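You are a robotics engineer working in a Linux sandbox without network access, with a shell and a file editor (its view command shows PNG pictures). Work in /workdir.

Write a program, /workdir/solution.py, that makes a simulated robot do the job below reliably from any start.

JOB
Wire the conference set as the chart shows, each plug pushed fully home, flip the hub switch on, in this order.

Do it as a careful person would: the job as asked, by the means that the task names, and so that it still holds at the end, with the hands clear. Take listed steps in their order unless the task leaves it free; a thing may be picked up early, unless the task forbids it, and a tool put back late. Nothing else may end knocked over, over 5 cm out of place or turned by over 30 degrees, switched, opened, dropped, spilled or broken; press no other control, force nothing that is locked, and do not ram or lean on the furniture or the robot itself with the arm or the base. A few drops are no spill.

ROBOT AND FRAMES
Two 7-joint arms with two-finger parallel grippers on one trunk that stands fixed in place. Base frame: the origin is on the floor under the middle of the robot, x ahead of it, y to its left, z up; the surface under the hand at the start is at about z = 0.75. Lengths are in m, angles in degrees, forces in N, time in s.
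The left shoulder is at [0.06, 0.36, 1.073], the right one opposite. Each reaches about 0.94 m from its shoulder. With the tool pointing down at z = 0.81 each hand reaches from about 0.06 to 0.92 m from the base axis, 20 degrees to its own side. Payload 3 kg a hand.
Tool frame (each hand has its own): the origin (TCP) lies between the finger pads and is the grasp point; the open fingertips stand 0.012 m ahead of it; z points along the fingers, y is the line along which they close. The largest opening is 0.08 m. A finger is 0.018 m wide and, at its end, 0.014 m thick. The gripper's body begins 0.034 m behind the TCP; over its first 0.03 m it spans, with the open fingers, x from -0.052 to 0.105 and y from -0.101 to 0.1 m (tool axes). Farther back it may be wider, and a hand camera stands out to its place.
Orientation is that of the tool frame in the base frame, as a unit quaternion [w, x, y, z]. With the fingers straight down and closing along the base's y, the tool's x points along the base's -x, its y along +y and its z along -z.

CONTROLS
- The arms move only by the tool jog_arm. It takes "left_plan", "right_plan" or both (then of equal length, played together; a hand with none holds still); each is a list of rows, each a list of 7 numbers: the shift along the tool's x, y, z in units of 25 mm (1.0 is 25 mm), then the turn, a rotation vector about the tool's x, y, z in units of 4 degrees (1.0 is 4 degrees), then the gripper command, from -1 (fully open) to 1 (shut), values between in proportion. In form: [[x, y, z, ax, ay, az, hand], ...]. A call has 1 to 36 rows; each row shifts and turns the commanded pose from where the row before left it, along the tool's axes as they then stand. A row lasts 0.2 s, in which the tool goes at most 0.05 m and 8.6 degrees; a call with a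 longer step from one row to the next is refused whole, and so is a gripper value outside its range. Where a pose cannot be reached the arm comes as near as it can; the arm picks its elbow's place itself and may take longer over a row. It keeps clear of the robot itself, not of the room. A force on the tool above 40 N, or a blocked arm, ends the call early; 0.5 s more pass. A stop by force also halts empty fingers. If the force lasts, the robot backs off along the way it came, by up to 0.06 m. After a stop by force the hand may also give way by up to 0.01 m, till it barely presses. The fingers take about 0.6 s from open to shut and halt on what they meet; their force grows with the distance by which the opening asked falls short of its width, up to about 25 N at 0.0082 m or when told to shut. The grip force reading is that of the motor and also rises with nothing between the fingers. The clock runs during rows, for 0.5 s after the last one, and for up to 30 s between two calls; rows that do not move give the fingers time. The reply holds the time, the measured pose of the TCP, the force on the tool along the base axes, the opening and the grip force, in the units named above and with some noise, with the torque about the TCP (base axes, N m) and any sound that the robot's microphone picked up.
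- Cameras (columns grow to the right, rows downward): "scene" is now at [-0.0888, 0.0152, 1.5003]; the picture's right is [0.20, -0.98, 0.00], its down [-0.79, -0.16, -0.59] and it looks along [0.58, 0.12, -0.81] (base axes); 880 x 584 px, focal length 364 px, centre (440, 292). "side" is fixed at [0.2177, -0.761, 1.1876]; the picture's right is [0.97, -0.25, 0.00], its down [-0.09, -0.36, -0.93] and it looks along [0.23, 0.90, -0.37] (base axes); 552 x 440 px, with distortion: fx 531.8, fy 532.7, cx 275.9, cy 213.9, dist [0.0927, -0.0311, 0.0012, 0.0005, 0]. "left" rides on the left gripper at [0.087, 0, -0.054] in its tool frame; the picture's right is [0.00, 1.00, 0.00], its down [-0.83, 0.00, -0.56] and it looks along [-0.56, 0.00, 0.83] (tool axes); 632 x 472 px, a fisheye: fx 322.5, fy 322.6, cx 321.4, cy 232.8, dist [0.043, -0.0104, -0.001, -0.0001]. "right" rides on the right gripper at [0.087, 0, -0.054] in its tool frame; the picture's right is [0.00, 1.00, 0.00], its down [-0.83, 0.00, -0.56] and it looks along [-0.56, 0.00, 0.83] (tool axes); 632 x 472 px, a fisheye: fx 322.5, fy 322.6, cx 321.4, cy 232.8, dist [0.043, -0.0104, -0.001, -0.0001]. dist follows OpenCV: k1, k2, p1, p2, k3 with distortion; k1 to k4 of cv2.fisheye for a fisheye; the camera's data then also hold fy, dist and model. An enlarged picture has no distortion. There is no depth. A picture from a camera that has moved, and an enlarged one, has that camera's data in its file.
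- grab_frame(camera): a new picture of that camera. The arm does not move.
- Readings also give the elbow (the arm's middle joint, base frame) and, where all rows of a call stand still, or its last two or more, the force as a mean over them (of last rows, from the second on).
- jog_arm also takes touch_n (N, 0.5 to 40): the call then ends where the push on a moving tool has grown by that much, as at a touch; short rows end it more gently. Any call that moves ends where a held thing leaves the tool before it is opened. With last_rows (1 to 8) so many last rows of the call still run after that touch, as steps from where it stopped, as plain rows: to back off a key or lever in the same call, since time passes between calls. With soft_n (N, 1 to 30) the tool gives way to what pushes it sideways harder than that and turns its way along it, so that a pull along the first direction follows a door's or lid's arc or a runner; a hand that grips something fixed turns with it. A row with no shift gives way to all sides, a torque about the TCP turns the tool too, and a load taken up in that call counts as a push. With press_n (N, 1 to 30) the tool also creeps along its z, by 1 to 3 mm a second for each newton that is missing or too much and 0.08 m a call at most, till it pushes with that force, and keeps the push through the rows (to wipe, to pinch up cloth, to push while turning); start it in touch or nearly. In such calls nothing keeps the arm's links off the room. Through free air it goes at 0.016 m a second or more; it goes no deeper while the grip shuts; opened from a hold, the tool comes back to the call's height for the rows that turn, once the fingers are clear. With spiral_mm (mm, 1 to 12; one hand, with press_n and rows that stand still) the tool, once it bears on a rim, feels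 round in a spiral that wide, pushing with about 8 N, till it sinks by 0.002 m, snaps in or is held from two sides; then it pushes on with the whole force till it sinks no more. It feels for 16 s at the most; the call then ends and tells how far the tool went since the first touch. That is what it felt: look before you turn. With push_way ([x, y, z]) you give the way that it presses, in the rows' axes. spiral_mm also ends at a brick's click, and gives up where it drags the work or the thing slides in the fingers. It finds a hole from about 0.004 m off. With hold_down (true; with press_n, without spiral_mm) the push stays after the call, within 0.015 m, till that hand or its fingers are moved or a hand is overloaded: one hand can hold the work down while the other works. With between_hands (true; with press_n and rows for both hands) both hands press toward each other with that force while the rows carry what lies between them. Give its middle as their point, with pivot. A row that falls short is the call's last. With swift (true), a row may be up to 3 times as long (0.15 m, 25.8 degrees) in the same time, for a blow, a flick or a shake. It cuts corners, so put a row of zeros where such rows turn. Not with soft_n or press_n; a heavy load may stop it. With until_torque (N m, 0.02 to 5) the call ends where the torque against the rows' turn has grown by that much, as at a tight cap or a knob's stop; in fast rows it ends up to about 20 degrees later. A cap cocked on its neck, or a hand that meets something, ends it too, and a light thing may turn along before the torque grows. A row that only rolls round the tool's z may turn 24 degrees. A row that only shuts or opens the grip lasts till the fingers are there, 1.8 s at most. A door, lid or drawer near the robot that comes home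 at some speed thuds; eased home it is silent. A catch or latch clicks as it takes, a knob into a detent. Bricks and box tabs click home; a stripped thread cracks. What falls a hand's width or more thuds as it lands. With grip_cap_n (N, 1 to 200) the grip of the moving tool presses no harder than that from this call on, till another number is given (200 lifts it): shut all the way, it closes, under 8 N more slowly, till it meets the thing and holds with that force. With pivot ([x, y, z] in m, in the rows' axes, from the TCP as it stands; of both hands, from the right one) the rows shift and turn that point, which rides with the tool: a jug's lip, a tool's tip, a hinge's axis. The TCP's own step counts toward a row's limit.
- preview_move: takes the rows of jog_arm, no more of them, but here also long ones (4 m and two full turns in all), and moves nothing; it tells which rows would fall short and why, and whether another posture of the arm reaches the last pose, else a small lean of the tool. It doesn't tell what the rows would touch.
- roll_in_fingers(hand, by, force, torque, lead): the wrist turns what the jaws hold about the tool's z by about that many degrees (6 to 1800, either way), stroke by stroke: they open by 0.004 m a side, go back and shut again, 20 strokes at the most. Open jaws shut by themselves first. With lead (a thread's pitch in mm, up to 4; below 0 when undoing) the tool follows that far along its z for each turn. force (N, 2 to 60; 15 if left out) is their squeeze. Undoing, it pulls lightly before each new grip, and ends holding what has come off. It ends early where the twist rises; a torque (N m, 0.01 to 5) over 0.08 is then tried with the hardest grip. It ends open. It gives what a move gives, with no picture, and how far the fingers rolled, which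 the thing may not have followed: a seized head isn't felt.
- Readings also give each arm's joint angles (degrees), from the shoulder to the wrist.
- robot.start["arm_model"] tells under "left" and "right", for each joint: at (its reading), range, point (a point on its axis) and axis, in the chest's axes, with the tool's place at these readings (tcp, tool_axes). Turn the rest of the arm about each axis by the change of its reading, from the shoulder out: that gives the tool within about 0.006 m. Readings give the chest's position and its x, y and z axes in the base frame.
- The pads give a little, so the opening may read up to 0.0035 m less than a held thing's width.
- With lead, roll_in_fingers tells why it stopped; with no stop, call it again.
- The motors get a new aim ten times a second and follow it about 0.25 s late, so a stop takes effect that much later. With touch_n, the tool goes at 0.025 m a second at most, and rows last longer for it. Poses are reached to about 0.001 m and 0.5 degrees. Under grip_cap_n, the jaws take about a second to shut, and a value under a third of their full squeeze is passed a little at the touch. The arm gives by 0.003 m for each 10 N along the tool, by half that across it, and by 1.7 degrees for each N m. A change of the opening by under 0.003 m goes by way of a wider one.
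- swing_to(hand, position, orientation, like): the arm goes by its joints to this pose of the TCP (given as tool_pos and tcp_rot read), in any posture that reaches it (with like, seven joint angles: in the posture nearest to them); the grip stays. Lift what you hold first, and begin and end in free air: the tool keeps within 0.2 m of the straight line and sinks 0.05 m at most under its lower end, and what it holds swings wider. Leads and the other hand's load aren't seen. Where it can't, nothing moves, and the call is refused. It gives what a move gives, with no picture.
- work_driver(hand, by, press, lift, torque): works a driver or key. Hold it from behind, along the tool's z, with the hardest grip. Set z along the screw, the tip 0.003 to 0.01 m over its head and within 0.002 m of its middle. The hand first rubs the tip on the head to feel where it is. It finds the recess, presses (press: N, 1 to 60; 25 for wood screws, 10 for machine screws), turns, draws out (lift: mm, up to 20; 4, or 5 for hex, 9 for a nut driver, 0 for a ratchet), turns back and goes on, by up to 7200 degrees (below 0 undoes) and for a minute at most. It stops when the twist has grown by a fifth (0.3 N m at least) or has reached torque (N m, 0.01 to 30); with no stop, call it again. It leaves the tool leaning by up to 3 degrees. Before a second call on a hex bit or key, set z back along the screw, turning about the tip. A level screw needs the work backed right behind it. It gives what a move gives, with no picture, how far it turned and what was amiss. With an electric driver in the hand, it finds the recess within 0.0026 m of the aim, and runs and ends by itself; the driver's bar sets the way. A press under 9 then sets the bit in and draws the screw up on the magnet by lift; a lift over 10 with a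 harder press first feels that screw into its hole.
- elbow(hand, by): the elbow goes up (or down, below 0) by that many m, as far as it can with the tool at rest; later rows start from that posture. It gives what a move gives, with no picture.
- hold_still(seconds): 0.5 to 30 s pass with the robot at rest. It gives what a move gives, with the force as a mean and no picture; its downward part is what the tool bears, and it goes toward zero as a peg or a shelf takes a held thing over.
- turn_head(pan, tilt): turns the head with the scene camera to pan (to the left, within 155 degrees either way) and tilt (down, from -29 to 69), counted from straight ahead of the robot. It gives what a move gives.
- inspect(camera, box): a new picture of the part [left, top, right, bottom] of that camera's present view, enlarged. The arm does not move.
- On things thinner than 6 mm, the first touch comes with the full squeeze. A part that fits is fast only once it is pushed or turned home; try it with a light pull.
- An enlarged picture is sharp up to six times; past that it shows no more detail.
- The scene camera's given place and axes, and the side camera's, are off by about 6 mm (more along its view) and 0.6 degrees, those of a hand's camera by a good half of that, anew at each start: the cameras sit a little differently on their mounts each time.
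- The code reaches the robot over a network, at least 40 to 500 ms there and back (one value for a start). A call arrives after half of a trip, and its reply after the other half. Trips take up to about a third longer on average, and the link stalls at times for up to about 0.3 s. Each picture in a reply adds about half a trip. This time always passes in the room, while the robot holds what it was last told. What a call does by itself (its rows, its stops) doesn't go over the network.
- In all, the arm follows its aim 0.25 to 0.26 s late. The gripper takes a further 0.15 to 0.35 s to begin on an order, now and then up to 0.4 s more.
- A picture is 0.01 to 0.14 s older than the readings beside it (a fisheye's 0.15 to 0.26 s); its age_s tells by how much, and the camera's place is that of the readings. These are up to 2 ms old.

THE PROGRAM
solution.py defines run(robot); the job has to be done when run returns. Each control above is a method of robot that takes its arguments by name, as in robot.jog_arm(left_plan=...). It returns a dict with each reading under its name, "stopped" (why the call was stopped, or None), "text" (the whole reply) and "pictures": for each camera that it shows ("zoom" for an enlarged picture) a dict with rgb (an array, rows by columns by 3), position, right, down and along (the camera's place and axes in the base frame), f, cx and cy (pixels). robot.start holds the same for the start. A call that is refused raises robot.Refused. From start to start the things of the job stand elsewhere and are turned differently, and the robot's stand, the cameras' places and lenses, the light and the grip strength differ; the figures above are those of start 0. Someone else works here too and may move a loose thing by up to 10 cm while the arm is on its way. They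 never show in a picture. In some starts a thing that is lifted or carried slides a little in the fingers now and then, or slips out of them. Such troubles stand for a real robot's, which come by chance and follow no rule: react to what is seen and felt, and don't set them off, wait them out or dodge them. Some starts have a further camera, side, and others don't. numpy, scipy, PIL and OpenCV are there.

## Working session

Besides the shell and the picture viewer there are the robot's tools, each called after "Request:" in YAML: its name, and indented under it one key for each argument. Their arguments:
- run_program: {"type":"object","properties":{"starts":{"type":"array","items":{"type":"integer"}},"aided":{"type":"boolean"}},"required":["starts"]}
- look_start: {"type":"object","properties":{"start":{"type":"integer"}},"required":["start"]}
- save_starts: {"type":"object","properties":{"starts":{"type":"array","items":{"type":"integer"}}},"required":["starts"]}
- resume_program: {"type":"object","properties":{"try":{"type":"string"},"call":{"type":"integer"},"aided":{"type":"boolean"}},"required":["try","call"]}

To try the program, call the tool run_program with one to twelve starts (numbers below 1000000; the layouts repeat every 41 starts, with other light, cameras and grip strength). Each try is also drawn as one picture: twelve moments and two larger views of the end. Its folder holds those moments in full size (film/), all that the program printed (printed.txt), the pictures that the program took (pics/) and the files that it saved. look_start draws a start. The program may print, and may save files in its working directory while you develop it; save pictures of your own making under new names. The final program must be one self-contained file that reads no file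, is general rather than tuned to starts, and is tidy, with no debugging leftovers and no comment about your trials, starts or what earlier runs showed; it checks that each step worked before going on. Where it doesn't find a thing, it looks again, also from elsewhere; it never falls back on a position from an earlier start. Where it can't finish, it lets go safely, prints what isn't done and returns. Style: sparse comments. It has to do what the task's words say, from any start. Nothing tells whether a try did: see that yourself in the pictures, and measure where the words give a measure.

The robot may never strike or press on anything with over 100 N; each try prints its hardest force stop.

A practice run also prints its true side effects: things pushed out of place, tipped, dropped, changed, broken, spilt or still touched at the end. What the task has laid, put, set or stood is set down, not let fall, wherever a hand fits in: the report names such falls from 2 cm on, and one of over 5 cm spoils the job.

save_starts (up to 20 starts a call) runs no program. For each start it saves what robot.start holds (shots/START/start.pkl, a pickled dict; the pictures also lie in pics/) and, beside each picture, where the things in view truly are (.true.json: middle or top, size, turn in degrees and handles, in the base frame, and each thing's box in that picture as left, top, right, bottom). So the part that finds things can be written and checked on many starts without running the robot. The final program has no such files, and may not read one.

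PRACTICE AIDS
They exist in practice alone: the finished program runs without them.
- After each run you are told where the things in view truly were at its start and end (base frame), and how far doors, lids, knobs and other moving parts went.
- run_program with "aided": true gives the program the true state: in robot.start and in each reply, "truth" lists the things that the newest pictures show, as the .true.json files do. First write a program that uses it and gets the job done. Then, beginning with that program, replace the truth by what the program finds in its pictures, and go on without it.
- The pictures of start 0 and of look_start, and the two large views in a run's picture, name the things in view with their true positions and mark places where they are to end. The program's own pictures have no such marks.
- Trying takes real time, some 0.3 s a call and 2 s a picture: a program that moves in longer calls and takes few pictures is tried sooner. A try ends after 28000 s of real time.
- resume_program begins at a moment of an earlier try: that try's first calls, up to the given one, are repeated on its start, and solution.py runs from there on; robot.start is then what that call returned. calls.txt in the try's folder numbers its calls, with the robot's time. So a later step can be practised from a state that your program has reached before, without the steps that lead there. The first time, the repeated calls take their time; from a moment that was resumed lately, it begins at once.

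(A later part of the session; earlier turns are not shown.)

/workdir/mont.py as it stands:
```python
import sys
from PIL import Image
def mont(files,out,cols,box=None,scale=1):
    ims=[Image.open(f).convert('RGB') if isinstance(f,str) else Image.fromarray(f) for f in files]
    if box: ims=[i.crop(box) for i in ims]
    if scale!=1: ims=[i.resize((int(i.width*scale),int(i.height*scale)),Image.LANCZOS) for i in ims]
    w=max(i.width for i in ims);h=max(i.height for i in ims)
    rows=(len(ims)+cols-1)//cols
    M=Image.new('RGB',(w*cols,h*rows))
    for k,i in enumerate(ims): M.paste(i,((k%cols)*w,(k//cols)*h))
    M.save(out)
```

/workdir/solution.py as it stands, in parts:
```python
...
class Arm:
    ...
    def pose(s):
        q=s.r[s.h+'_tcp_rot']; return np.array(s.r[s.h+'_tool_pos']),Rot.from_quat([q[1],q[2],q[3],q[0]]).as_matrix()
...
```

View /workdir/v/a.png

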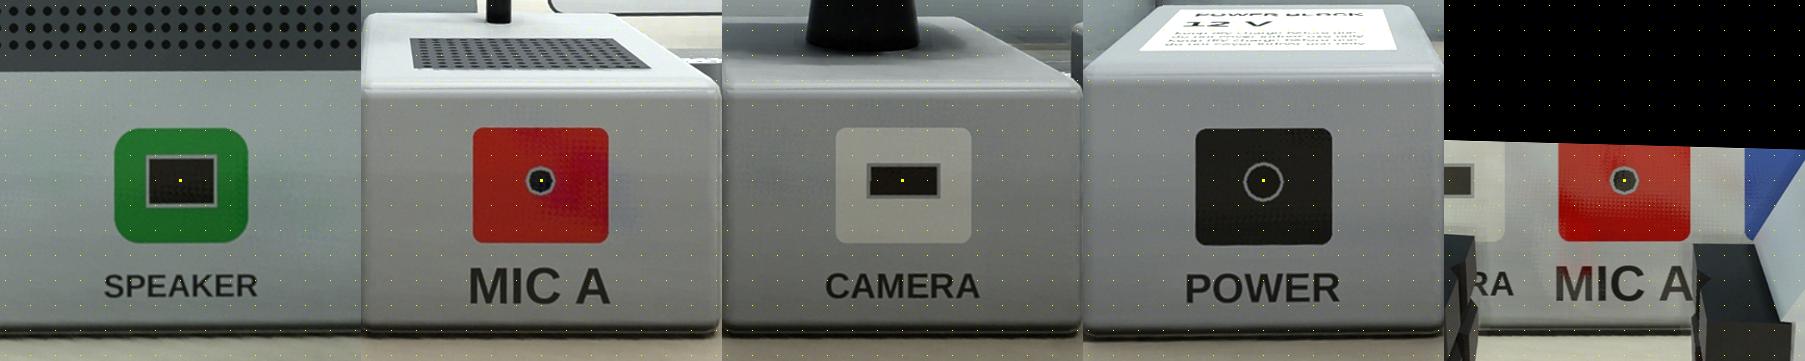

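```bash
cd /workdir; cat > src/10_base.py <<'E'
"""Wires the conference set lead by lead, checks every plug, then switches the hub on."""
from collections import namedtuple

import cv2
import numpy as np
from scipy import ndimage
from scipy.optimize import least_squares
from scipy.spatial.transform import Rotation

MM = 0.001
TABLE = 0.75
UP = np.array([0.0, 0.0, 1.0])
SOCKET_HEIGHT = 32 * MM
HUB_PITCH = 38 * MM

# Sizes in mm. The chart gives each lead the sockets of its own colour; slot counts leftward from the hub's middle.
Kind = namedtuple("Kind", "slot width height body pin boot pin_size hole")
KINDS = {
    "black": Kind(2, 12, 12, 26, 10, 10, (5.5, 5.5), (3.3,)),
    "white": Kind(1, 17, 10, 27, 9, 10, (12, 4.5), (6.6, 2.9)),
    "red": Kind(0, 12, 12, 27, 14, 10, (3.5, 3.5), (2.3,)),
    "blue": Kind(-1, 12, 12, 27, 14, 10, (3.5, 3.5), (2.3,)),
    "green": Kind(-2, 16, 13, 28, 12, 10, (12, 8), (6.5, 4.7)),
}


def heading(yaw):
    return np.array([np.cos(np.radians(yaw)), np.sin(np.radians(yaw)), 0.0])


def wrap(angle):
    return (angle + 180) % 360 - 180


def frame(yaw, pitch=0.0, roll=0.0):
    """Axes ahead, left and up of a thing; pitch raises its nose."""
    return Rotation.from_euler("ZYX", [yaw, -pitch, roll], degrees=True).as_matrix()


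def tool_axes(yaw=0.0, pitch=0.0):
    """Fingers down with the camera behind them; pitch leans the fingers ahead."""
    return frame(yaw, pitch) @ np.diag([-1.0, 1.0, -1.0])


def at_height(point, z):
    return np.array([point[0], point[1], z])


class View:
    """A picture with the place and the axes (right, down, along) of its camera."""

    def __init__(self, picture, position=None, axes=None):
        self.picture = picture
        self.rgb = picture["rgb"].astype(np.float32)
        self.position = np.asarray(picture["position"] if position is None else position, float)
        self.axes = np.column_stack([picture[k] for k in ("right", "down", "along")]) if axes is None else axes
        self.focal = np.array([picture["f"], picture.get("fy", picture["f"])])
        self.centre = np.array([picture["cx"], picture["cy"]]) - 0.5

    def project(self, points):
        return self.to_pixels((np.asarray(points) - self.position) @ self.axes)

    def to_pixels(self, local):
        if self.picture.get("model") == "fisheye":
            radius = np.linalg.norm(local[..., :2], axis=-1, keepdims=True) + 1e-12
            angle = np.arctan2(radius, local[..., 2:])
            bent = angle * (1 + sum(k * angle ** (2 * i + 2) for i, k in enumerate(self.picture["dist"])))
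            return self.centre + self.focal * local[..., :2] * bent / radius
        return self.centre + self.focal * local[..., :2] / np.maximum(local[..., 2:], 1e-3)

    def at_pixels(self, pixels, image=None):
        grid = np.clip(pixels, -1e4, 1e4).astype(np.float32)
        return cv2.remap(self.rgb if image is None else image, grid[..., 0], grid[..., 1], cv2.INTER_LINEAR,
                         borderMode=cv2.BORDER_REPLICATE)

    def sample(self, points, cell):
        """Colours at a grid of points that lie `cell` apart."""
        reach = np.linalg.norm(points.reshape(-1, 3).mean(0) - self.position)
        blur = 0.4 * cell * self.focal[0] / reach
        return self.at_pixels(self.project(points), cv2.GaussianBlur(self.rgb, (0, 0), blur) if blur > 0.5 else None)

    def shows(self, points):
        pixels = self.project(points)
        return np.all((pixels >= 0) & (pixels <= np.array(self.rgb.shape[1::-1]) - 1), axis=-1)

    def slide_to(self, point, z):
        """The point at height z that is seen in the same direction."""
        ray = point - self.position
        return self.position + ray * (z - self.position[2]) / ray[2]


def tones(rgb):
    """Log brightness and two colour axes, which shade leaves nearly alone."""
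    total = rgb.sum(-1) + 24
    return np.stack([np.log(total), 2.5 * (rgb[..., 0] - rgb[..., 1]) / total,
                     1.5 * (2 * rgb[..., 2] - rgb[..., 0] - rgb[..., 1]) / total], -1).astype(np.float32)


def strongest(response, offsets):
    """Place and height of the peak in each row."""
    rows = np.arange(len(response))
    best = np.clip(response.argmax(1), 1, len(offsets) - 2)
    low, mid, high = (response[rows, best + k] for k in (-1, 0, 1))
    shift = np.clip(0.5 * (high - low) / np.maximum(2 * mid - low - high, 1e-6), -1, 1)
    return offsets[best] + shift * (offsets[1] - offsets[0]), mid


def slopes(view, image, pixels, normals, span):
    """Slope of the image along each normal, within span pixels of its point."""
    offsets = np.arange(-span - 1, span + 1.01, 0.5)
    tangents = normals[:, ::-1] * [1, -1]
    lines = pixels[:, None] + offsets[:, None] * normals[:, None]
    values = np.mean([view.at_pixels(lines + k * tangents[:, None], image) for k in (-2, -1, 0, 1, 2)], axis=0)
    return 2 * ndimage.gaussian_filter1d(values, 2.0, axis=1, order=1, mode="nearest"), offsets


def pixel_normals(start, end):
    along = end - start
    return along[:, ::-1] * [1, -1] / (np.linalg.norm(along, axis=1, keepdims=True) + 1e-9)

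E
cat > src/20_mount.py <<'E'

MOUNT_PLACE = np.array([0.0866, 0.0, -0.0537])
MOUNT_AXES = np.array([[0.0, -0.827, -0.5622], [1.0, 0.0, 0.0], [0.0, -0.5622, 0.827]])
# Edges of a black finger pad, in mm in the tool frame, y from its gripping face.
PAD_EDGES = np.array([
    [(7, 1.0, 10.6), (7, 8.5, 10.8)],
    [(8.8, 9.12, 7.0), (8.8, 9.06, -4.8)],
    [(7.5, 7.9, -5.7), (-7.8, 7.95, -5.6)],
    [(-8.8, 7.0, -5.6), (-8.8, 0.9, -5.4)],
]) * MM


def fit_mount(picture, opening):
    """Place and axes of a hand camera in its tool frame, from where it sees the finger pads."""
    view = View(picture)
    grey = np.log(view.rgb.mean(2) + 12)
    steps = np.linspace(0, 1, 10)[:, None, None]
    points = (PAD_EDGES[:, 0] + steps * (PAD_EDGES[:, 1] - PAD_EDGES[:, 0])).reshape(-1, 3) + [0, opening / 2, 0]
    along = np.tile(PAD_EDGES[:, 1] - PAD_EDGES[:, 0], (len(steps), 1)) * 0.01
    points, along = np.vstack([points, points * [1, -1, 1]]), np.vstack([along, along * [-1, 1, -1]])

    def mount(x):
        return MOUNT_PLACE + x[:3] * 3 * MM, MOUNT_AXES @ Rotation.from_rotvec(x[3:] * 0.004).as_matrix()

    def seen(x, where):
        place, axes = mount(x)
        return view.to_pixels((where - place) @ axes)

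    normals = pixel_normals(seen(np.zeros(6), points), seen(np.zeros(6), points + along))
    span = np.arange(-11, 11.1, 0.75) * MM
    shifts = np.stack(np.meshgrid(span, span, span), -1).reshape(-1, 3)
    pixels = seen(np.zeros(6), points - shifts[:, None])
    gap = 0.006 * view.focal[0]
    smooth = cv2.GaussianBlur(grey, (0, 0), gap / 2)
    contrast = view.at_pixels(pixels + gap * normals, smooth) - view.at_pixels(pixels - gap * normals, smooth)
    x = np.r_[shifts[np.tanh(2 * contrast).mean(1).argmax()] / (3 * MM), 0, 0, 0]
    for reach in (8, 4, 3):
        pixels = seen(x, points)
        found = pixels + strongest(*slopes(view, view.rgb.mean(2), pixels, normals, reach))[0][:, None] * normals
        fit = least_squares(lambda v: np.r_[((seen(v, points) - found) * normals).sum(1), 1.5 * v], x, loss="soft_l1")
        x = fit.x
    return mount(x) if np.mean(np.abs(fit.fun[:-6]) < 1.2) > 0.8 else None

E
cat > src/30_socket.py <<'E'

Socket = namedtuple("Socket", "point yaw score")


def box_distance(a, b, half_a, half_b, radius):
    da, db = np.abs(a) - half_a + radius, np.abs(b) - half_b + radius
    return np.hypot(np.maximum(da, 0), np.maximum(db, 0)) + np.minimum(np.maximum(da, db), 0) - radius


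def face_parts(colour, a, b, soft):
    """Shares of plate, rim and hole at a (sideways) and b (upward), in mm from a socket's middle."""
    size = KINDS[colour].hole
    hole = np.hypot(a, b) - size[0] if len(size) == 1 else box_distance(a, b, *size, 0)
    plate = box_distance(a, b + 1, 13.5, 11.5, 4 if colour == "green" else 2)
    return [0.5 - 0.5 * np.tanh(d / soft) for d in (plate, hole - 0.65, hole)]


def face_template(colour, cell):
    paint = {"black": (30, 30, 28), "white": (122, 122, 116), "red": (125, 25, 22), "blue": (25, 52, 125),
             "green": (25, 88, 38)}[colour]
    a, b = np.meshgrid(np.arange(-18, 18.01, cell), np.arange(15, -15.01, -cell))
    image = np.full(a.shape + (3,), 100.0)
    for share, rgb in zip(face_parts(colour, a, b, cell), (paint, (95, 95, 95), (25, 24, 22))):
        image += share[..., None] * (np.array(rgb) - image)
    return tones(image)


def scan_sockets(view, colour, point, yaws, half_width, half_height, cell=0.75):
    """Likely sockets of this colour around a point at socket height, best first."""
    template = face_template(colour, cell)
    a, b = np.meshgrid(np.arange(-half_width / MM - 18, half_width / MM + 18, cell),
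                       np.arange(half_height / MM + 15, -half_height / MM - 15, -cell))
    rows, columns = (n // 2 for n in template.shape[:2])
    energy = ((template - template.mean((0, 1))) ** 2).sum()
    found = []
    for yaw in yaws:
        grid = point + (a[..., None] * heading(yaw + 90) + b[..., None] * UP) * MM
        image = tones(view.sample(grid, cell * MM))
        gain = cv2.matchTemplate(image, template, cv2.TM_CCOEFF) / energy
        score = cv2.matchTemplate(image, template, cv2.TM_CCOEFF_NORMED) * np.clip(gain / 0.4, 0, 1)
        for i, j in zip(*np.nonzero((score > 0.45) & (score == ndimage.maximum_filter(score, 15)))):
            if view.shows(grid[i + rows, j + columns]):
                found.append(Socket(view.slide_to(grid[i + rows, j + columns], point[2]), yaw, float(score[i, j])))
    return distinct(found, 20 * MM)


def distinct(things, gap):
    kept = []
    for thing in sorted(things, key=lambda t: -t.score):
        if all(np.linalg.norm(thing.point[:2] - other.point[:2]) > gap for other in kept):
            kept.append(thing)
    return kept


def fit_socket(view, colour, guess):
    """Refines a socket's place and heading; the score is the share of the picture that the model explains."""
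    a, b = np.meshgrid(np.arange(-17, 17.01, 0.4), np.arange(-15.5, 14, 0.4))
    soft = max(0.35, 1.5 * np.linalg.norm(guess.point - view.position) / view.focal[0] / MM)
    level = np.stack([np.ones_like(a), a, b], -1).reshape(-1, 3)
    point, yaw = guess.point, guess.yaw
    for blur in (1.2, 0.3):
        grid = point + (a[..., None] * heading(yaw + 90) + b[..., None] * UP) * MM
        colours = cv2.GaussianBlur(view.sample(grid, 0.4 * MM), (0, 0), blur / 0.4).reshape(-1, 3).astype(float)
        rays = grid.reshape(-1, 3) - view.position

        def misfit(x):
            middle, way = point + [x[0] * MM, x[1] * MM, 0], heading(yaw + x[2])
            hits = (view.position - middle + rays * ((middle - view.position) @ way / (rays @ way))[:, None]) / MM
            parts = face_parts(colour, hits @ np.cross(UP, way), hits[:, 2], np.hypot(soft, 1.2 * blur))
            basis = np.column_stack([level, *parts, parts[0] * level[:, 1], parts[0] * level[:, 2]])
            return (colours - basis @ np.linalg.solve(basis.T @ basis + 1e-3 * np.eye(8), basis.T @ colours)).ravel()

        fit = least_squares(misfit, np.zeros(3), method="lm", x_scale=[1, 1, 3], max_nfev=40, ftol=1e-4)
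        point, yaw = point + [fit.x[0] * MM, fit.x[1] * MM, 0], yaw + fit.x[2]
    plain = colours - level @ np.linalg.lstsq(level, colours, rcond=None)[0]
    return Socket(point, yaw, 1 - (fit.fun ** 2).sum() / ((plain ** 2).sum() + 1e-6))


def find_socket(view, colour, guess, half_width=15 * MM, half_height=12 * MM):
    for rough in scan_sockets(view, colour, guess.point, guess.yaw + np.array([-12, 0, 12]), half_width, half_height)[:2]:
        socket = fit_socket(view, colour, rough)
        if rough.score > 0.6 and socket.score > 0.8:
            return socket
    return None

E
cat > t3.py <<'E'
import pickle,time
exec(''.join(open('src/'+f).read() for f in ('10_base.py','20_mount.py','30_socket.py')))
np.set_printoptions(precision=4,suppress=True,linewidth=200)
L=pickle.load(open('runs/003_start3/log.pkl','rb'));L4=pickle.load(open('runs/004_start3/log.pkl','rb'))
M={}
for q in [L4[1],L4[2],L4[3],L[1],L[12]]:
    t=time.time();m=fit_mount(q,q['w'])
    if m is None: print('none');continue
    print(q['h'],q['w'],m[0]*1000,np.degrees(Rotation.from_matrix(MOUNT_AXES.T@m[1]).as_rotvec()),time.time()-t);M[q['h']]=m
def mk(q):
    v=View(q);R=v.axes@MOUNT_AXES.T;m=M[q['h']]
    return View(q,q['tp']+R@m[0],R@m[1])
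for q in L:
    if q['tag']!='hub':continue
    v=mk(q);o=[];t=time.time()
    for c,k in KINDS.items():
        s=find_socket(v,c,Socket(np.array([0.585,0.017+k.slot*0.038,0.7829 if q['h']=='right' else 0.7816]),5,0))
        o.append('None' if s is None else '%.1f %.1f %.1f %.2f'%(s.point[0]*1000,s.point[1]*1000-k.slot*38,s.yaw,s.score))
    print(q['h'],' | '.join(o),round(time.time()-t,1))
for i,c,y in ((7,'blue',-0.15),(8,'blue',-0.15),(9,'green',-0.296),(10,'green',-0.296),(18,'red',0.2),(19,'red',0.2),(20,'white',0.3),(21,'white',0.3),(22,'black',0.39),(23,'black',0.39)):
    print(c,find_socket(mk(L[i]),c,Socket(np.array([0.585,y,0.7829 if i<11 else 0.7816]),0,0),0.03))
E
python3 t3.py
```

```text
right 0.0298 [ 85.1374  -5.9799 -55.1023] [-0.005  -0.0073  0.4181] 0.4108157157897949
right 0.0111 [ 85.2423  -6.0281 -55.1156] [-0.0258  0.0034  0.3899] 0.19661569595336914
right 0.0111 [ 85.334   -6.0279 -54.9727] [-0.107  -0.0348  0.2902] 0.17684149742126465
right 0.08 [ 85.7522  -6.1662 -55.4059] [-0.0098  0.024   0.3283] 0.17745184898376465
left 0.0799 [ 83.2466  -1.1613 -56.009 ] [-0.0103  0.0575  0.0368] 0.17418789863586426
right None | 591.4 12.5 0.6 1.00 | 591.4 12.7 -0.2 0.98 | 591.3 13.0 2.7 0.98 | None 0.3
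right 590.9 11.8 -0.9 0.98 | 590.7 12.1 0.3 0.99 | 590.7 12.3 -1.2 0.98 | 590.6 12.5 -1.7 0.98 | None 0.2
right 590.8 12.7 1.6 0.90 | 590.9 13.1 -0.4 0.99 | 591.1 13.5 1.7 0.98 | 591.2 13.7 1.3 0.98 | 591.3 14.1 0.5 0.98 0.2
right 591.4 12.7 -1.3 0.98 | 591.3 12.9 0.9 1.00 | 591.5 13.0 -1.1 0.98 | 591.5 13.2 2.4 0.98 | 591.4 13.5 0.5 0.99 0.2
right 591.9 12.5 -1.0 0.90 | 591.7 12.8 0.1 0.99 | 591.8 13.0 0.2 0.98 | 591.9 13.2 0.7 0.98 | None 0.2
left None | 593.5 12.7 0.7 0.99 | 593.4 12.5 0.0 0.99 | 593.4 12.3 0.3 0.98 | None 0.2
left 593.1 13.1 -0.6 0.98 | 593.0 13.2 0.6 0.99 | 593.0 13.0 -0.4 0.98 | 593.0 13.0 -0.6 0.99 | None 0.2
left 593.0 12.2 -0.3 0.89 | 592.8 12.1 -0.9 0.99 | 592.8 12.1 0.4 0.99 | 592.7 12.0 0.3 0.98 | 592.5 12.1 -0.3 0.98 0.2
left 594.0 13.0 -0.2 0.99 | 593.8 12.8 0.8 0.99 | 593.7 12.6 -0.2 0.99 | 593.6 12.4 0.2 0.98 | 593.3 12.3 -1.0 0.98 0.2
left 592.7 12.5 -1.4 0.85 | 592.6 12.6 0.2 0.99 | 592.8 12.6 0.1 0.98 | 592.8 12.5 0.1 0.98 | None 0.2
blue Socket(point=array([ 0.5897, -0.1643,  0.7829]), yaw=np.float64(-0.22846571845233798), score=np.float64(0.9894834524174041))
blue Socket(point=array([ 0.5895, -0.1648,  0.7829]), yaw=np.float64(-3.6112012916388143), score=np.float64(0.9906412303602246))
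green Socket(point=array([ 0.5858, -0.2955,  0.7829]), yaw=np.float64(5.229523696960977), score=np.float64(0.975184024665399))
green Socket(point=array([ 0.5868, -0.296 ,  0.7829]), yaw=np.float64(-0.6333538387157055), score=np.float64(0.974485791995394))
red Socket(point=array([0.5829, 0.2006, 0.7816]), yaw=np.float64(-3.44964085862448), score=np.float64(0.9919585973211557))
red Socket(point=array([0.5828, 0.201 , 0.7816]), yaw=np.float64(-2.8161217001938867), score=np.float64(0.9939362144670728))
white Socket(point=array([0.5935, 0.2973, 0.7816]), yaw=np.float64(-1.6591959702674308), score=np.float64(0.9961108420402972))
white Socket(point=array([0.5931, 0.2979, 0.7816]), yaw=np.float64(1.2534873339720867), score=np.float64(0.9958201270952145))
black Socket(point=array([0.5884, 0.3868, 0.7816]), yaw=np.float64(10.40498491013092), score=np.float64(0.9916761385220554))
black Socket(point=array([0.5878, 0.3874, 0.7816]), yaw=np.float64(11.014019811076214), score=np.float64(0.9944369824818327))
```

```bash
cd /workdir; cat > t4.py <<'E'
import pickle,time
exec(''.join(open('src/'+f).read() for f in ('10_base.py','20_mount.py','30_socket.py')))
np.set_printoptions(precision=2,suppress=True,linewidth=200)
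X=[]
for i in range(20):
    s=pickle.load(open(f'shots/{i}/start.pkl','rb'));o=[]
    for h in ('left','right'):
        m=fit_mount(s['pictures'][h],s[h+'_opening'])
        if m is None: o.append(None);continue
        x=np.r_[(m[0]-MOUNT_PLACE)@MOUNT_AXES*1000,np.degrees(Rotation.from_matrix(MOUNT_AXES.T@m[1]).as_rotvec())];o.append(x);X.append(x)
    print(i,*o)
print(np.mean(X,0),np.std(X,0),len(X))
E
python3 t4.py
```

```text
0 [-0.66 -3.09 -4.83 -0.01 -0.06 -0.23] [-3.48  3.41 -2.45 -0.05  0.    0.4 ]
1 [ 2.07 -1.61  0.47  0.03 -0.04 -0.24] [ 1.32  1.98 -1.3  -0.01 -0.04  0.02]
2 [ 0.45 -3.4   5.65  0.05  0.02 -0.73] [-1.29  0.3   2.99 -0.01  0.01  0.14]
3 [-1.05  4.13 -0.03 -0.02  0.03  0.05] [-6.07  1.73 -1.   -0.02 -0.01  0.31]
4 [-4.18 -2.72 -6.63 -0.   -0.13 -0.26] [-1.41  3.82 -8.08 -0.01 -0.02 -0.07]
5 [-2.36  1.68  5.94  0.01  0.03  0.05] [-0.56  4.28 -7.42 -0.01 -0.05  0.05]
6 [ 1.46  1.79 -5.61 -0.02 -0.05 -0.35] [ 0.74  0.14 -0.56 -0.02 -0.01 -0.2 ]
7 [ 2.01 -0.1  -2.47 -0.01  0.01 -0.  ] [ 3.59  1.78  0.35  0.05 -0.09 -0.01]
8 [ 5.7   0.15 -2.38 -0.    0.11  0.08] [ 1.76 -0.13 -5.23 -0.03  0.07  0.12]
9 [ 1.1  -0.5  -2.32 -0.01 -0.02 -0.05] [ 3.3   1.13 -4.09 -0.01  0.07  0.14]
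10 [ 0.66  0.37 10.89  0.01 -0.01 -0.01] [ 1.22  1.64  4.76 -0.04  0.05  0.02]
11 [ 1.17  1.74 -7.29 -0.02 -0.   -0.06] [-1.07 -1.55 -5.31 -0.02 -0.09 -0.33]
12 [ 0.57  3.11  1.99  0.   -0.03 -0.29] [ 0.74  2.11  3.21 -0.    0.    0.04]
13 [-0.55  0.57 -1.22 -0.03 -0.1  -0.44] [ 1.6   2.26 -0.46 -0.02  0.06  0.5 ]
14 [0.98 1.86 5.91 0.01 0.08 0.05] [ 2.8  -3.13  2.69  0.01  0.1   0.05]
15 [-2.1  -2.23  5.71  0.   -0.1  -0.14] [-0.41  0.58  6.65 -0.02 -0.03 -0.  ]
16 [-1.4   2.96  4.34 -0.   -0.05 -0.19] [0.73 1.08 7.82 0.01 0.01 0.04]
17 [4.02 1.74 2.91 0.07 0.27 0.1 ] [ 2.57  2.76 -7.72 -0.02 -0.04 -0.11]
18 [ 3.47 -0.39 -4.2  -0.01  0.04  0.21] [-1.63 -0.    5.09  0.03 -0.09 -0.01]
19 [-2.45 -0.25 -6.71  0.03  0.02 -0.05] [-2.27  0.67 -2.54 -0.04  0.01  0.31]
[ 0.28  0.77 -0.31 -0.   -0.   -0.03] [2.35 1.97 4.91 0.02 0.07 0.23] 40
```

```bash
cd /workdir; python3 - <<'E'
s=open('src/20_mount.py').read()
s=s.replace("return MOUNT_PLACE + x[:3] * 3 * MM, MOUNT_AXES","return MOUNT_PLACE + MOUNT_AXES @ x[:3] * 3 * MM, MOUNT_AXES")
s=s.replace("""    span = np.arange(-11, 11.1, 0.75) * MM
    shifts = np.stack(np.meshgrid(span, span, span), -1).reshape(-1, 3)
    pixels = seen(np.zeros(6), points - shifts[:, None])""","""    span = np.arange(-10, 10.1, 0.6) * MM
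    shifts = np.stack(np.meshgrid(span, span, np.arange(-18, 18.1, 1.5) * MM), -1).reshape(-1, 3)
    pixels = seen(np.zeros(6), points - (shifts @ MOUNT_AXES.T)[:, None])""")
open('src/20_mount.py','w').write(s)
s=open('src/30_socket.py').read()
s=s.replace('''def find_socket(''','''def foot_heading(view, socket):
    """Heading of a device from the dark line where its front meets the table."""
    a, b = np.arange(-26, 26.1, 0.5), np.arange(-37, -26, 0.2)
    way = heading(socket.yaw)
    grid = socket.point + (a[:, None, None] * np.cross(UP, way) + b[:, None] * UP) * MM
    grey = ndimage.gaussian_filter(tones(view.sample(grid, 0.2 * MM))[..., 0], (1.5, 2), order=(0, 1), mode="nearest")
    heights, strength = strongest(-grey, b)
    tilts, levels = (g.reshape(-1, 1) for g in np.meshgrid(np.arange(-0.1, 0.1, 0.004), b))
    near = (np.abs(heights - levels - tilts * a) < 0.25) & (strength > 0.02)
    near = near[near.sum(1).argmax()]
    if near.sum() < 45:
        return socket.yaw
    line = np.polyfit(a[near], heights[near], 1)
    right, left = (view.slide_to(socket.point + (s * np.cross(UP, way) + np.polyval(line, s) * UP) * MM,
                                 socket.point[2] - SOCKET_HEIGHT) for s in (-26, 26))
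    return np.degrees(np.arctan2(right[0] - left[0], left[1] - right[1]))


def find_socket(''').replace("            return socket\n","            return socket._replace(yaw=foot_heading(view, socket))\n")
open('src/30_socket.py','w').write(s)
E
python3 t3.py | cut -c1-150
cat > src/50_arm.py <<'E'

class Arm:
    """One arm with its gripper and camera; keeps track of the commanded pose."""

    def __init__(self, robot, side):
        self.robot, self.side = robot, side
        self.sign = 1 if side == "left" else -1
        self.reply = robot.start
        self.aim, self.aim_axes = self.position, self.axes
        self.width = self.opening
        self.mount = MOUNT_PLACE, MOUNT_AXES
        self.table = TABLE

    @property
    def position(self):
        return np.array(self.reply[self.side + "_tool_pos"])

    @property
    def axes(self):
        return Rotation.from_quat(np.roll(self.reply[self.side + "_tcp_rot"], -1)).as_matrix()

    @property
    def force(self):
        return np.array(self.reply[self.side + "_wrist_force"])

    @property
    def opening(self):
        return self.reply[self.side + "_opening"]

    @property
    def joints(self):
        return np.array(self.reply[self.side + "_joint angles"])

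    def follow(self, path, width=None, step=0.04, still=0, **options):
        """Goes through the poses (place, axes); tells whether it got to the end."""
        if width is not None:
            self.width = width
        grip = float(np.clip(1 - self.width / 0.04, -1, 1))
        rows, place, axes = [], self.aim, self.aim_axes
        for goal, goal_axes in path:
            turn = Rotation.from_matrix(axes.T @ goal_axes).as_rotvec()
            count = int(max(1, np.ceil(np.linalg.norm(goal - place) / step), np.ceil(np.linalg.norm(turn) / 0.13)))
            for _ in range(count):
                rows.append([*(axes.T @ (goal - place) / count / 0.025).tolist(),
                             *(np.degrees(turn / count) / 4).tolist(), grip])
                axes = axes @ Rotation.from_rotvec(turn / count).as_matrix()
            place = np.array(goal, float)
        rows += [[0, 0, 0, 0, 0, 0, grip]] * still
        for first in range(0, len(rows), 36):
            self.reply = self.robot.jog_arm(**{self.side + "_plan": rows[first:first + 36]}, **options)
            if self.reply["stopped"]:
                break
        self.aim, self.aim_axes = place, axes
        if self.reply["stopped"] or "press_n" in options or "soft_n" in options:
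            self.aim, self.aim_axes = self.position, self.axes
        return not self.reply["stopped"]

    def go(self, place, axes=None, **options):
        return self.follow([(np.asarray(place, float), self.aim_axes if axes is None else axes)], **options)

    def shift(self, by, **options):
        return self.go(self.aim + by, **options)

    def set_width(self, width):
        self.follow([], width=width, still=1)

    def settle(self, place, tolerance, free=None, tries=4):
        """Trims the measured place toward the wanted one; an error along `free` doesn't count."""
        for _ in range(tries):
            error = place - self.position
            if free is not None:
                error -= free * (error @ free)
            if np.linalg.norm(error) < tolerance:
                break
            self.shift(0.75 * error)

    def view_of(self, picture):
        axes = View(picture).axes @ MOUNT_AXES.T
        return View(picture, self.position + axes @ self.mount[0], axes @ self.mount[1])

    def look(self, point=None, radius=None):
        if point is None:
            return self.view_of(self.robot.grab_frame(camera=self.side)["pictures"][self.side])
        whole = View(self.robot.start["pictures"][self.side], self.position + self.axes @ self.mount[0],
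                     self.axes @ self.mount[1])
        half = whole.focal[0] * np.arctan(radius / np.linalg.norm(point - whole.position))
        return self.view_of(zoom(self.robot, self.side, whole, whole.project(point) + [[-half], [half]]))

    def calibrate(self):
        mount = fit_mount(self.look(self.position, self.opening / 2 + 0.022).picture, self.opening)
        self.mount = mount or self.mount
        return mount is not None


def zoom(robot, camera, whole, pixels):
    size = np.array(whole.rgb.shape[1::-1])
    low = np.clip(pixels.min(0), 0, size - 30)
    high = np.clip(pixels.max(0), low + 30, size)
    return robot.inspect(camera=camera, box=[int(v) for v in (*low, *high)])["pictures"]["zoom"]

E
cat > src/rec.py <<'E'

import pickle, time
np.set_printoptions(precision=4,suppress=True,linewidth=200)
class Rec:
    def __init__(s,robot):
        s.r=robot;s.start=robot.start;s.Refused=robot.Refused;s.last=robot.start;s.log=[];s.n=0;s.tag='';s.t0=time.time();s.moves=[]
    def __getattr__(s,name):
        def f(**kw):
            r=getattr(s.r,name)(**kw);s.n+=1
            if 'clock' in r:
                s.last=r;s.moves.append((s.n,name,{k:v for k,v in r.items() if k not in('pictures','truth')}))
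            for c,p in r.get('pictures',{}).items():
                s.log.append(dict(n=s.n,cam=kw.get('camera'),tag=s.tag,pic={k:v for k,v in p.items() if k!='rgb'},truth=r.get('truth'),read={k:v for k,v in s.last.items() if k not in('pictures','truth','text','arm_model')}))
            s.truth=r.get('truth')
            return r
        return f
    def dump(s,**kw):
        pickle.dump(dict(log=s.log,moves=s.moves,**kw),open('log.pkl','wb'));print('real',round(time.time()-s.t0))
def say(a,tag):
    r=a.reply
    extra=[l[:110] for l in r['text'].split('\n') if not l.startswith(('left_','right_','chest','head','clock','stops so','left joints','right joints'))]
    extra=[('touch' if 'as much as was asked' in l else l) for l in extra]
    print('#%d'%a.robot.n,r['clock'],a.side[0],tag,(a.position*1000).round(1),'e',((a.position-a.aim)*1000).round(1),'F',a.force,'w',a.opening,*extra)
E
cat > src/e3.py <<'E'
def run(robot):
    robot=Rec(robot)
    A={h:Arm(robot,h) for h in ('left','right')}
    try: main(robot,A)
    finally: robot.dump(mounts={h:a.mount for h,a in A.items()})
def park(a):
    a.follow([(at_height(a.aim,max(a.aim[2],0.86)),a.aim_axes),(np.array([0.45,0.33*a.sign,1.1]),tool_axes())],width=0.03,still=1,step=0.048)
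def main(robot,A):
    for a in A.values():
        park(a);robot.tag='cal';print(a.calibrate())
    whole=View(robot.start['pictures']['scene'])
    def scene():
        robot.tag='scene'
        return View(zoom(robot,'scene',whole,whole.project(np.array([[x,y,0.76] for x in (0.33,0.68) for y in (-0.42,0.5)]))))
    v=scene();S={}
    for c in KINDS:
        S[c]=distinct([s for y in np.arange(-0.35,0.5,0.16) for s in scan_sockets(v,c,np.array([0.585,y,0.782]),[-14,-7,0,7,14],0.085,0.045)],0.02)[:4]
        print(c,[(s.point[:2].round(3).tolist(),s.yaw,round(s.score,2)) for s in S[c]])
    cur=None
    for c in ['red','blue','white','green','black']:
        k=KINDS[c]
        socks=sorted(S[c][:2],key=lambda s:abs(s.point[1]))
        if c=='green': socks=socks[::-1]
        for i,s in enumerate(socks):
            robot.tag='truth';robot.grab_frame(camera='scene')
            P=[t for t in robot.truth if t['name']==c+' plug' and t['centre'][2]<0.775]
            if len(P)<2-i:
                park(cur);cur=None;scene();P=[t for t in robot.truth if t['name']==c+' plug' and t['centre'][2]<0.775]
            print(c,[(t['name'][:3],t['centre'],t['yaw']+90,t['tilt']) for t in robot.truth if 'plug' in t['name']])
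            t=max(P,key=lambda t:t['centre'][1]*np.sign(s.point[1]-socks[1-i].point[1]))
            p=np.array(t['centre']);yaw=wrap(t['yaw']+90)
            if abs(yaw)>90: yaw=wrap(yaw+180)
            a=A['left' if p[1]+s.point[1]-yaw*0.002>0 else 'right']
            if cur and cur is not a: park(cur)
            cur=a
            pitch=18 if c=='green' and i==0 else 0
            L=(k.body+k.pin+k.boot)*MM
            front=p+(L/2-k.pin*MM)*heading(yaw);back=0.017
            g=at_height(front-back*heading(yaw),0.764);R=tool_axes(yaw,pitch)
            a.go([0.43,p[1],0.97],tool_axes(),still=1,width=0.08);robot.tag='survey';a.look(at_height(p,0.756),0.2)
            a.go(g+[0,0,0.07]-0.01*heading(yaw),R,width=(k.width+8)*MM,still=1);robot.tag='hover '+c;a.look(p,0.05)
            a.go(g+[0,0,0.016],still=1);a.settle(g+[0,0,0.016],0.0008,UP)
            a.shift([0,0,-0.022],touch_n=3,step=0.002);say(a,'touch');print(a.joints)
            tz=a.position[2]-(0.0122+0.005*np.sin(np.radians(pitch)))
            if abs(tz-TABLE)<0.002: a.table=tz
            a.shift([0,0,0.001]);a.set_width(0);say(a,'shut')
            dz=a.position[2]-a.table-k.height*MM/2
            robot.tag='held0 '+c;a.look(a.position,0.03)
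            s=s._replace(point=at_height(s.point,a.table+SOCKET_HEIGHT))
            st=at_height(s.point-0.09*heading(s.yaw),0.805+(0.0 if pitch==0 else 0.02))
            a.follow([(at_height(a.aim,0.82),R),(at_height(st,0.82),tool_axes(s.yaw,pitch)),(st,tool_axes(s.yaw,pitch))],step=0.02,still=1);say(a,'standoff')
            robot.tag='standoff '+c;s2=find_socket(a.look(s.point,0.06),c,s,0.025,0.02)
            if s2 is None:
                a.go(st+[0,0.06*-a.sign,0.02],still=1);s2=find_socket(a.look(s.point,0.06),c,s,0.025,0.02);print('beside')
            print(s,s2);s=s2;u=heading(s.yaw)
            home=s.point-back*u+[0,0,dz];pre=home-(k.pin+8)*MM*u
            a.go(pre,tool_axes(s.yaw,pitch),step=0.02,still=1);a.settle(pre,0.0005,u);say(a,'pre');print(a.joints,'home',home)
            robot.tag='pre '+c;a.look(a.position,0.03)
            a.shift(0.014*u,touch_n=2.5,step=0.002);say(a,'gap %.1f'%((home-a.position)@u*1000))
            for j in range(20):
                a.shift(0.003*u);say(a,'gap %.1f'%((home-a.position)@u*1000))
                if -a.force@u>17: break
            a.shift(-0.004*u);a.set_width((k.width+8)*MM);say(a,'open')
            robot.tag='in '+c;a.look(a.position,0.04)
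            a.follow([(a.aim+[0,0,0.03]-0.005*u,a.aim_axes),(a.aim+[0,0,0.06]-0.06*u,a.aim_axes)],step=0.02);say(a,'away')
    park(cur);scene()
E
cat src/{10_base,20_mount,30_socket,50_arm,rec,e3}.py > solution.py
```

```text
right 0.0298 [ 85.1355  -5.9799 -55.1048] [-0.0034 -0.0073  0.418 ] 0.30960822105407715
right 0.0111 [ 85.2409  -6.0281 -55.1178] [-0.0243  0.0035  0.3901] 0.2222151756286621
right 0.0111 [ 85.3317  -6.0281 -54.9761] [-0.1048 -0.0348  0.2899] 0.23990249633789062
right 0.08 [ 85.7518  -6.1668 -55.4058] [-0.0098  0.0242  0.3282] 0.2275242805480957
left 0.0799 [ 83.2413  -1.1616 -56.0166] [-0.0051  0.0576  0.0368] 0.21422195434570312
right None | 591.4 12.5 0.2 1.00 | 591.4 12.7 0.1 0.98 | 591.3 13.0 -0.0 0.98 | None 0.3
right 590.9 11.8 -0.0 0.98 | 590.7 12.1 -0.0 0.99 | 590.7 12.3 -0.2 0.98 | 590.6 12.5 -0.1 0.98 | None 0.2
right 590.8 12.7 0.2 0.90 | 590.9 13.1 0.3 0.99 | 591.1 13.5 0.1 0.98 | 591.2 13.7 0.1 0.98 | 591.3 14.1 0.0 0.98 0.3
right 591.4 12.7 -0.3 0.98 | 591.3 12.9 -0.1 1.00 | 591.5 13.1 0.0 0.98 | 591.5 13.2 -0.1 0.98 | 591.4 13.5 0.3 0.99 0.3
right 591.9 12.5 0.1 0.90 | 591.7 12.8 -0.0 0.99 | 591.8 13.0 -0.1 0.98 | 591.9 13.2 0.1 0.98 | None 0.2
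left None | 593.5 12.7 0.1 0.99 | 593.4 12.5 -0.0 0.99 | 593.4 12.3 -0.1 0.98 | None 0.3
left 593.1 13.0 -0.2 0.98 | 593.0 13.2 0.0 0.99 | 593.0 13.0 -0.1 0.98 | 593.0 12.9 0.1 0.99 | None 0.3
left 592.9 12.2 -0.1 0.89 | 592.8 12.1 -0.2 0.99 | 592.7 12.1 -0.1 0.99 | 592.7 12.0 -0.2 0.98 | 592.5 12.1 -0.1 0.98 0.2
left 594.0 13.0 0.0 0.99 | 593.7 12.8 -0.2 0.99 | 593.7 12.6 -0.1 0.99 | 593.6 12.4 -0.3 0.98 | 593.3 12.3 -0.2 0.98 0.2
left 592.7 12.5 -0.0 0.85 | 592.5 12.6 -0.0 0.99 | 592.7 12.6 0.0 0.98 | 592.7 12.5 0.2 0.98 | None 0.2
blue Socket(point=array([ 0.5897, -0.1643,  0.7829]), yaw=np.float64(-2.0736732961953166), score=np.float64(0.9894814962205775))
blue Socket(point=array([ 0.5895, -0.1648,  0.7829]), yaw=np.float64(-2.2300150018083253), score=np.float64(0.9906407398864865))
green Socket(point=array([ 0.5858, -0.2955,  0.7829]), yaw=np.float64(2.1004889711710337), score=np.float64(0.9751802545407829))
green Socket(point=array([ 0.5868, -0.296 ,  0.7829]), yaw=np.float64(1.9464283549241657), score=np.float64(0.9744859285063808))
red Socket(point=array([0.5828, 0.2006, 0.7816]), yaw=np.float64(-2.9737147821653096), score=np.float64(0.9919970060875268))
red Socket(point=array([0.5827, 0.201 , 0.7816]), yaw=np.float64(-2.9608456236211294), score=np.float64(0.9939596978846756))
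white Socket(point=array([0.5935, 0.2973, 0.7816]), yaw=np.float64(-0.12894418843738784), score=np.float64(0.9961321585815905))
white Socket(point=array([0.5931, 0.2979, 0.7816]), yaw=np.float64(-0.0685160153183717), score=np.float64(0.9958343908999456))
black Socket(point=array([0.5884, 0.3868, 0.7816]), yaw=np.float64(10.64016604509327), score=np.float64(0.9917277768071328))
black Socket(point=array([0.5878, 0.3874, 0.7816]), yaw=np.float64(10.769023058609907), score=np.float64(0.9944965011745366))
```

Request:
run_program:
  starts: [3]
  aided: true

```text
start 3: the program crashed; ended at 70 s after 52 calls; force stops 0; side effects: conf red lead a is still touched; conf red lead is still touched; picture: runs/005_start3/film.png
truly, at the start (base frame, m): black lead middle [0.351, 0.347, 0.752]; black plug middle [0.486, 0.31, 0.756], turned -120.0 degrees; black plug middle [0.45, 0.248, 0.756], turned -120.0 degrees; white lead middle [0.369, -0.249, 0.752]; white plug middle [0.473, -0.156, 0.755], turned -63.0 degrees; white plug middle [0.505, -0.221, 0.755], turned -63.0 degrees; red lead middle [0.4, 0.003, 0.752]; red plug middle [0.541, 0.024, 0.756], turned -96.0 degrees; red plug middle [0.533, -0.048, 0.756], turned -96.0 degrees; blue lead middle [0.363, 0.157, 0.752]; blue plug middle [0.503, 0.176, 0.756], turned -97.0 degrees; blue plug middle [0.494, 0.105, 0.756], turned -97.0 degrees; green lead middle [0.381, -0.384, 0.752]; green plug middle [0.482, -0.284, 0.756], turned -60.0 degrees; green plug middle [0.518, -0.347, 0.756], turned -60.0 degrees; hub switch middle [0.629, -0.041, 0.814], slid to 0.0 (shut 0.0, open 0.012)
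truly, at the end (base frame, m): black lead middle [0.351, 0.347, 0.752]; black plug middle [0.486, 0.31, 0.756], turned -120.0 degrees; black plug middle [0.45, 0.248, 0.756], turned -120.0 degrees; white lead middle [0.369, -0.249, 0.752]; white plug middle [0.473, -0.156, 0.755], turned -63.0 degrees; white plug middle [0.505, -0.221, 0.755], turned -63.0 degrees; red lead middle [0.463, 0.122, 0.823]; red plug middle [0.51, 0.147, 0.816], turned -97.0 degrees; red plug middle [0.58, 0.013, 0.782], turned -91.0 degrees; blue lead middle [0.363, 0.157, 0.752]; blue plug middle [0.503, 0.176, 0.756], turned -97.0 degrees; blue plug middle [0.494, 0.105, 0.756], turned -97.0 degrees; green lead middle [0.381, -0.384, 0.752]; green plug middle [0.482, -0.284, 0.756], turned -60.0 degrees; green plug middle [0.518, -0.347, 0.756], turned -60.0 degrees; hub switch middle [0.63, -0.041, 0.814], slid to 0.0 (shut 0.0, open 0.012)
truly, parts that move: hub switch slides from 0 (shut) to 12 (open) mm: 0 at the start, 0 to 0 on the way, 0 at the end
e=0.9132189750671387) Socket(point=array([0.5917, 0.0127, 0.7822]), yaw=np.float64(-1.2522244644107825), score=np.float64(0.8044674603632926))
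#21 30.1 r pre [552.7  13.8 788.7] e [-0.  -0.9 -0.8] F [-0.4  0.3 -0.7] w 0.0109
[ 22.5  38.1  14.7 110.4 -16.9  33.5  49.7] home [0.5747 0.013  0.7887]
#23 32.8 r gap 10.5 [564.2  13.4 788.2] e [0. 0. 0.] F [ 0.2  1.1 -1. ] w 0.0109 touch
#24 33.8 r gap 8.6 [566.1  13.6 788.4] e [-1.1  0.3  0.2] F [-4.  -0.2 -1.5] w 0.0109
#25 34.8 r gap 6.9 [567.8  13.3 788.4] e [-2.4  0.   0.2] F [-3.5  1.4 -1.5] w 0.0109
#26 35.7 r gap 4.6 [570.1  13.2 788.6] e [-3.1 -0.   0.4] F [-6.2  0.8 -1.2] w 0.0109
#27 36.7 r gap 3.0 [571.7  13.3 788.5] e [-4.5  0.2  0.3] F [-10.5  -1.    0.9] w 0.0109
#28 37.6 r gap -0.4 [575.1  13.2 788.7] e [-4.1  0.1  0.5] F [-8.2 -1.2 -0.3] w 0.0109 heard: snap
#29 38.6 r gap -1.7 [576.4  13.3 788.7] e [-5.8  0.3  0.5] F [-13.7  -1.3   1.1] w 0.0109
#30 39.6 r gap -2.2 [576.9  13.2 788.7] e [-8.3  0.3  0.5] F [-22.8  -4.    5.2] w 0.0109
#32 42.3 r open [576.8  13.2 788.7] e [-4.4  0.2  0.5] F [0.6 0.8 0.7] w 0.0206
#34 44.7 r away [520.9  13.8 849.8] e [-0.3 -0.5  1.6] F [ 0.9 -0.1 -1.3] w 0.0206
red [('bla', [0.486, 0.31, 0.756], -30.0, 90), ('bla', [0.45, 0.248, 0.756], -30.0, 90), ('whi', [0.473, -0.156, 0.755], 27.0, 90), ('whi', [0.505, -0.221, 0.755], 27.0, 90), ('red', [0.541, 0.024, 0.756], -10.0, 90), ('red', [0.581, 0.013, 0.782], -1.0, 90), ('blu', [0.503, 0.176, 0.756], -7.0, 90), ('blu', [0.494, 0.105, 0.756], -7.0, 90), ('gre', [0.482, -0.284, 0.756], 30.0, 90), ('gre', [0.518, -0.347, 0.756], 30.0, 90)]
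#45 61.3 l touch [535.   25.1 762.4] e [0. 0. 0.] F [-0.3 -1.3 -0.8] w 0.0199 touch
[ 21.8  37.   12.3 117.7 -16.6  27.1  36.6]
#47 63.7 l shut [535.   25.1 763.6] e [0.  0.  0.2] F [0.1 0.5 0.1] w 0.011
#49 67.8 l standoff [503.1 209.6 805.3] e [0.5 0.8 0.3] F [-0.3 -0.6  0.6] w 0.011
beside
Socket(point=array([0.592 , 0.1978, 0.7822]), yaw=-7, score=0.9459606409072876) None
real 139
Traceback (most recent call last):
  File "solution.py", line 393, in run
    try: main(robot,A)
         ~~~~^^^^^^^^^
  File "solution.py", line 444, in main
    print(s,s2);s=s2;u=heading(s.yaw)
                               ^^^^^
AttributeError: 'NoneType' object has no attribute 'yaw'
```

```bash
cd /workdir; cat > dev.py <<'E'
import pickle,time,glob,os,sys,json
from PIL import Image
from mont import mont
for f in sorted(glob.glob('src/[0-9]*.py')): exec(compile(open(f).read(),f,'exec'))
np.set_printoptions(precision=4,suppress=True,linewidth=200)
def rundir(n): return sorted(glob.glob('runs/%03d_*'%n))[0] if isinstance(n,int) else n
def load(n):
    d=rundir(n);D=pickle.load(open(d+'/log.pkl','rb'))
    fs=[f for f in sorted(glob.glob(d+'/pics/*.png'),key=lambda f:int(os.path.basename(f).split('_')[0])) if not os.path.basename(f).startswith('000')]
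    if len(fs)!=len(D['log']): print('pics',len(fs),len(D['log']))
    for q,f in zip(D['log'],fs[-len(D['log']):]): q['file']=f;q['mounts']=D.get('mounts');q['run']=n
    return D['log']
def rgb(q): return np.array(Image.open(q['file']).convert('RGB'))
def view(q):
    p=dict(q['pic'],rgb=rgb(q));h=q['cam']
    if h not in('left','right'): return View(p)
    R=View(p).axes@MOUNT_AXES.T;m=q['mounts'][h]
    return View(p,np.array(q['read'][h+'_tool_pos'])+R@m[0],R@m[1])
def label(im,t):
    im=np.ascontiguousarray(im);cv2.putText(im,str(t),(4,18),0,0.6,(255,255,0),2);return im
def show(Q,cols=4,scale=0.7,out='v/a.png'):
    mont([label(rgb(q),'%s %s'%(q['n'],q['tag'])) for q in Q],out,cols,scale=scale)
E
head -14 runs/005_start3/printed.txt | cut -c1-250; python3 -c "
from dev import *
L=load(5);show([q for q in L if q['tag'].startswith(('stand','survey','pre','in '))]+[L[0]])"
```

```text
True
True
black [([0.598, 0.385], 14, 0.97), ([0.602, 0.086], 0, 0.97), ([0.601, -0.066], 0, 0.75), ([0.595, -0.299], 0, 0.71)]
white [([0.603, 0.295], 0, 0.95), ([0.602, 0.048], 0, 0.94)]
red [([0.592, 0.198], -7, 0.95), ([0.601, 0.01], 0, 0.91)]
blue [([0.599, -0.167], 0, 0.91), ([0.601, -0.029], 0, 0.88)]
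green [([0.594, -0.299], 0, 0.9), ([0.601, -0.066], 0, 0.9), ([0.598, 0.385], 14, 0.54), ([0.602, 0.086], 0, 0.54)]
red [('bla', [0.486, 0.31, 0.756], -30.0, 90), ('bla', [0.45, 0.248, 0.756], -30.0, 90), ('whi', [0.473, -0.156, 0.755], 27.0, 90), ('whi', [0.505, -0.221, 0.755], 27.0, 90), ('red', [0.541, 0.024, 0.756], -6.0, 90), ('red', [0.533, -0.048, 0.756], -
#13 21.2 r touch [528.8 -45.7 762.4] e [0. 0. 0.] F [ 0.1 -1.   0.1] w 0.0202 touch
[ 19.3  35.3  12.9 121.5 -17.7  24.8  51.9]
#15 23.3 r shut [528.7 -46.6 762.7] e [-0.1 -0.9 -0.7] F [0.1 0.  0.3] w 0.0109
#17 26.1 r standoff [509.6   8.8 804. ] e [-1.2 -0.9 -1. ] F [-1.1  0.1 -0.4] w 0.0109
Socket(point=array([0.6008, 0.0097, 0.7822]), yaw=0, score=0.9132189750671387) Socket(point=array([0.5917, 0.0127, 0.7822]), yaw=np.float64(-1.2522244644107825), score=np.float64(0.8044674603632926))
#21 30.1 r pre [552.7  13.8 788.7] e [-0.  -0.9 -0.8] F [-0.4  0.3 -0.7] w 0.0109
```

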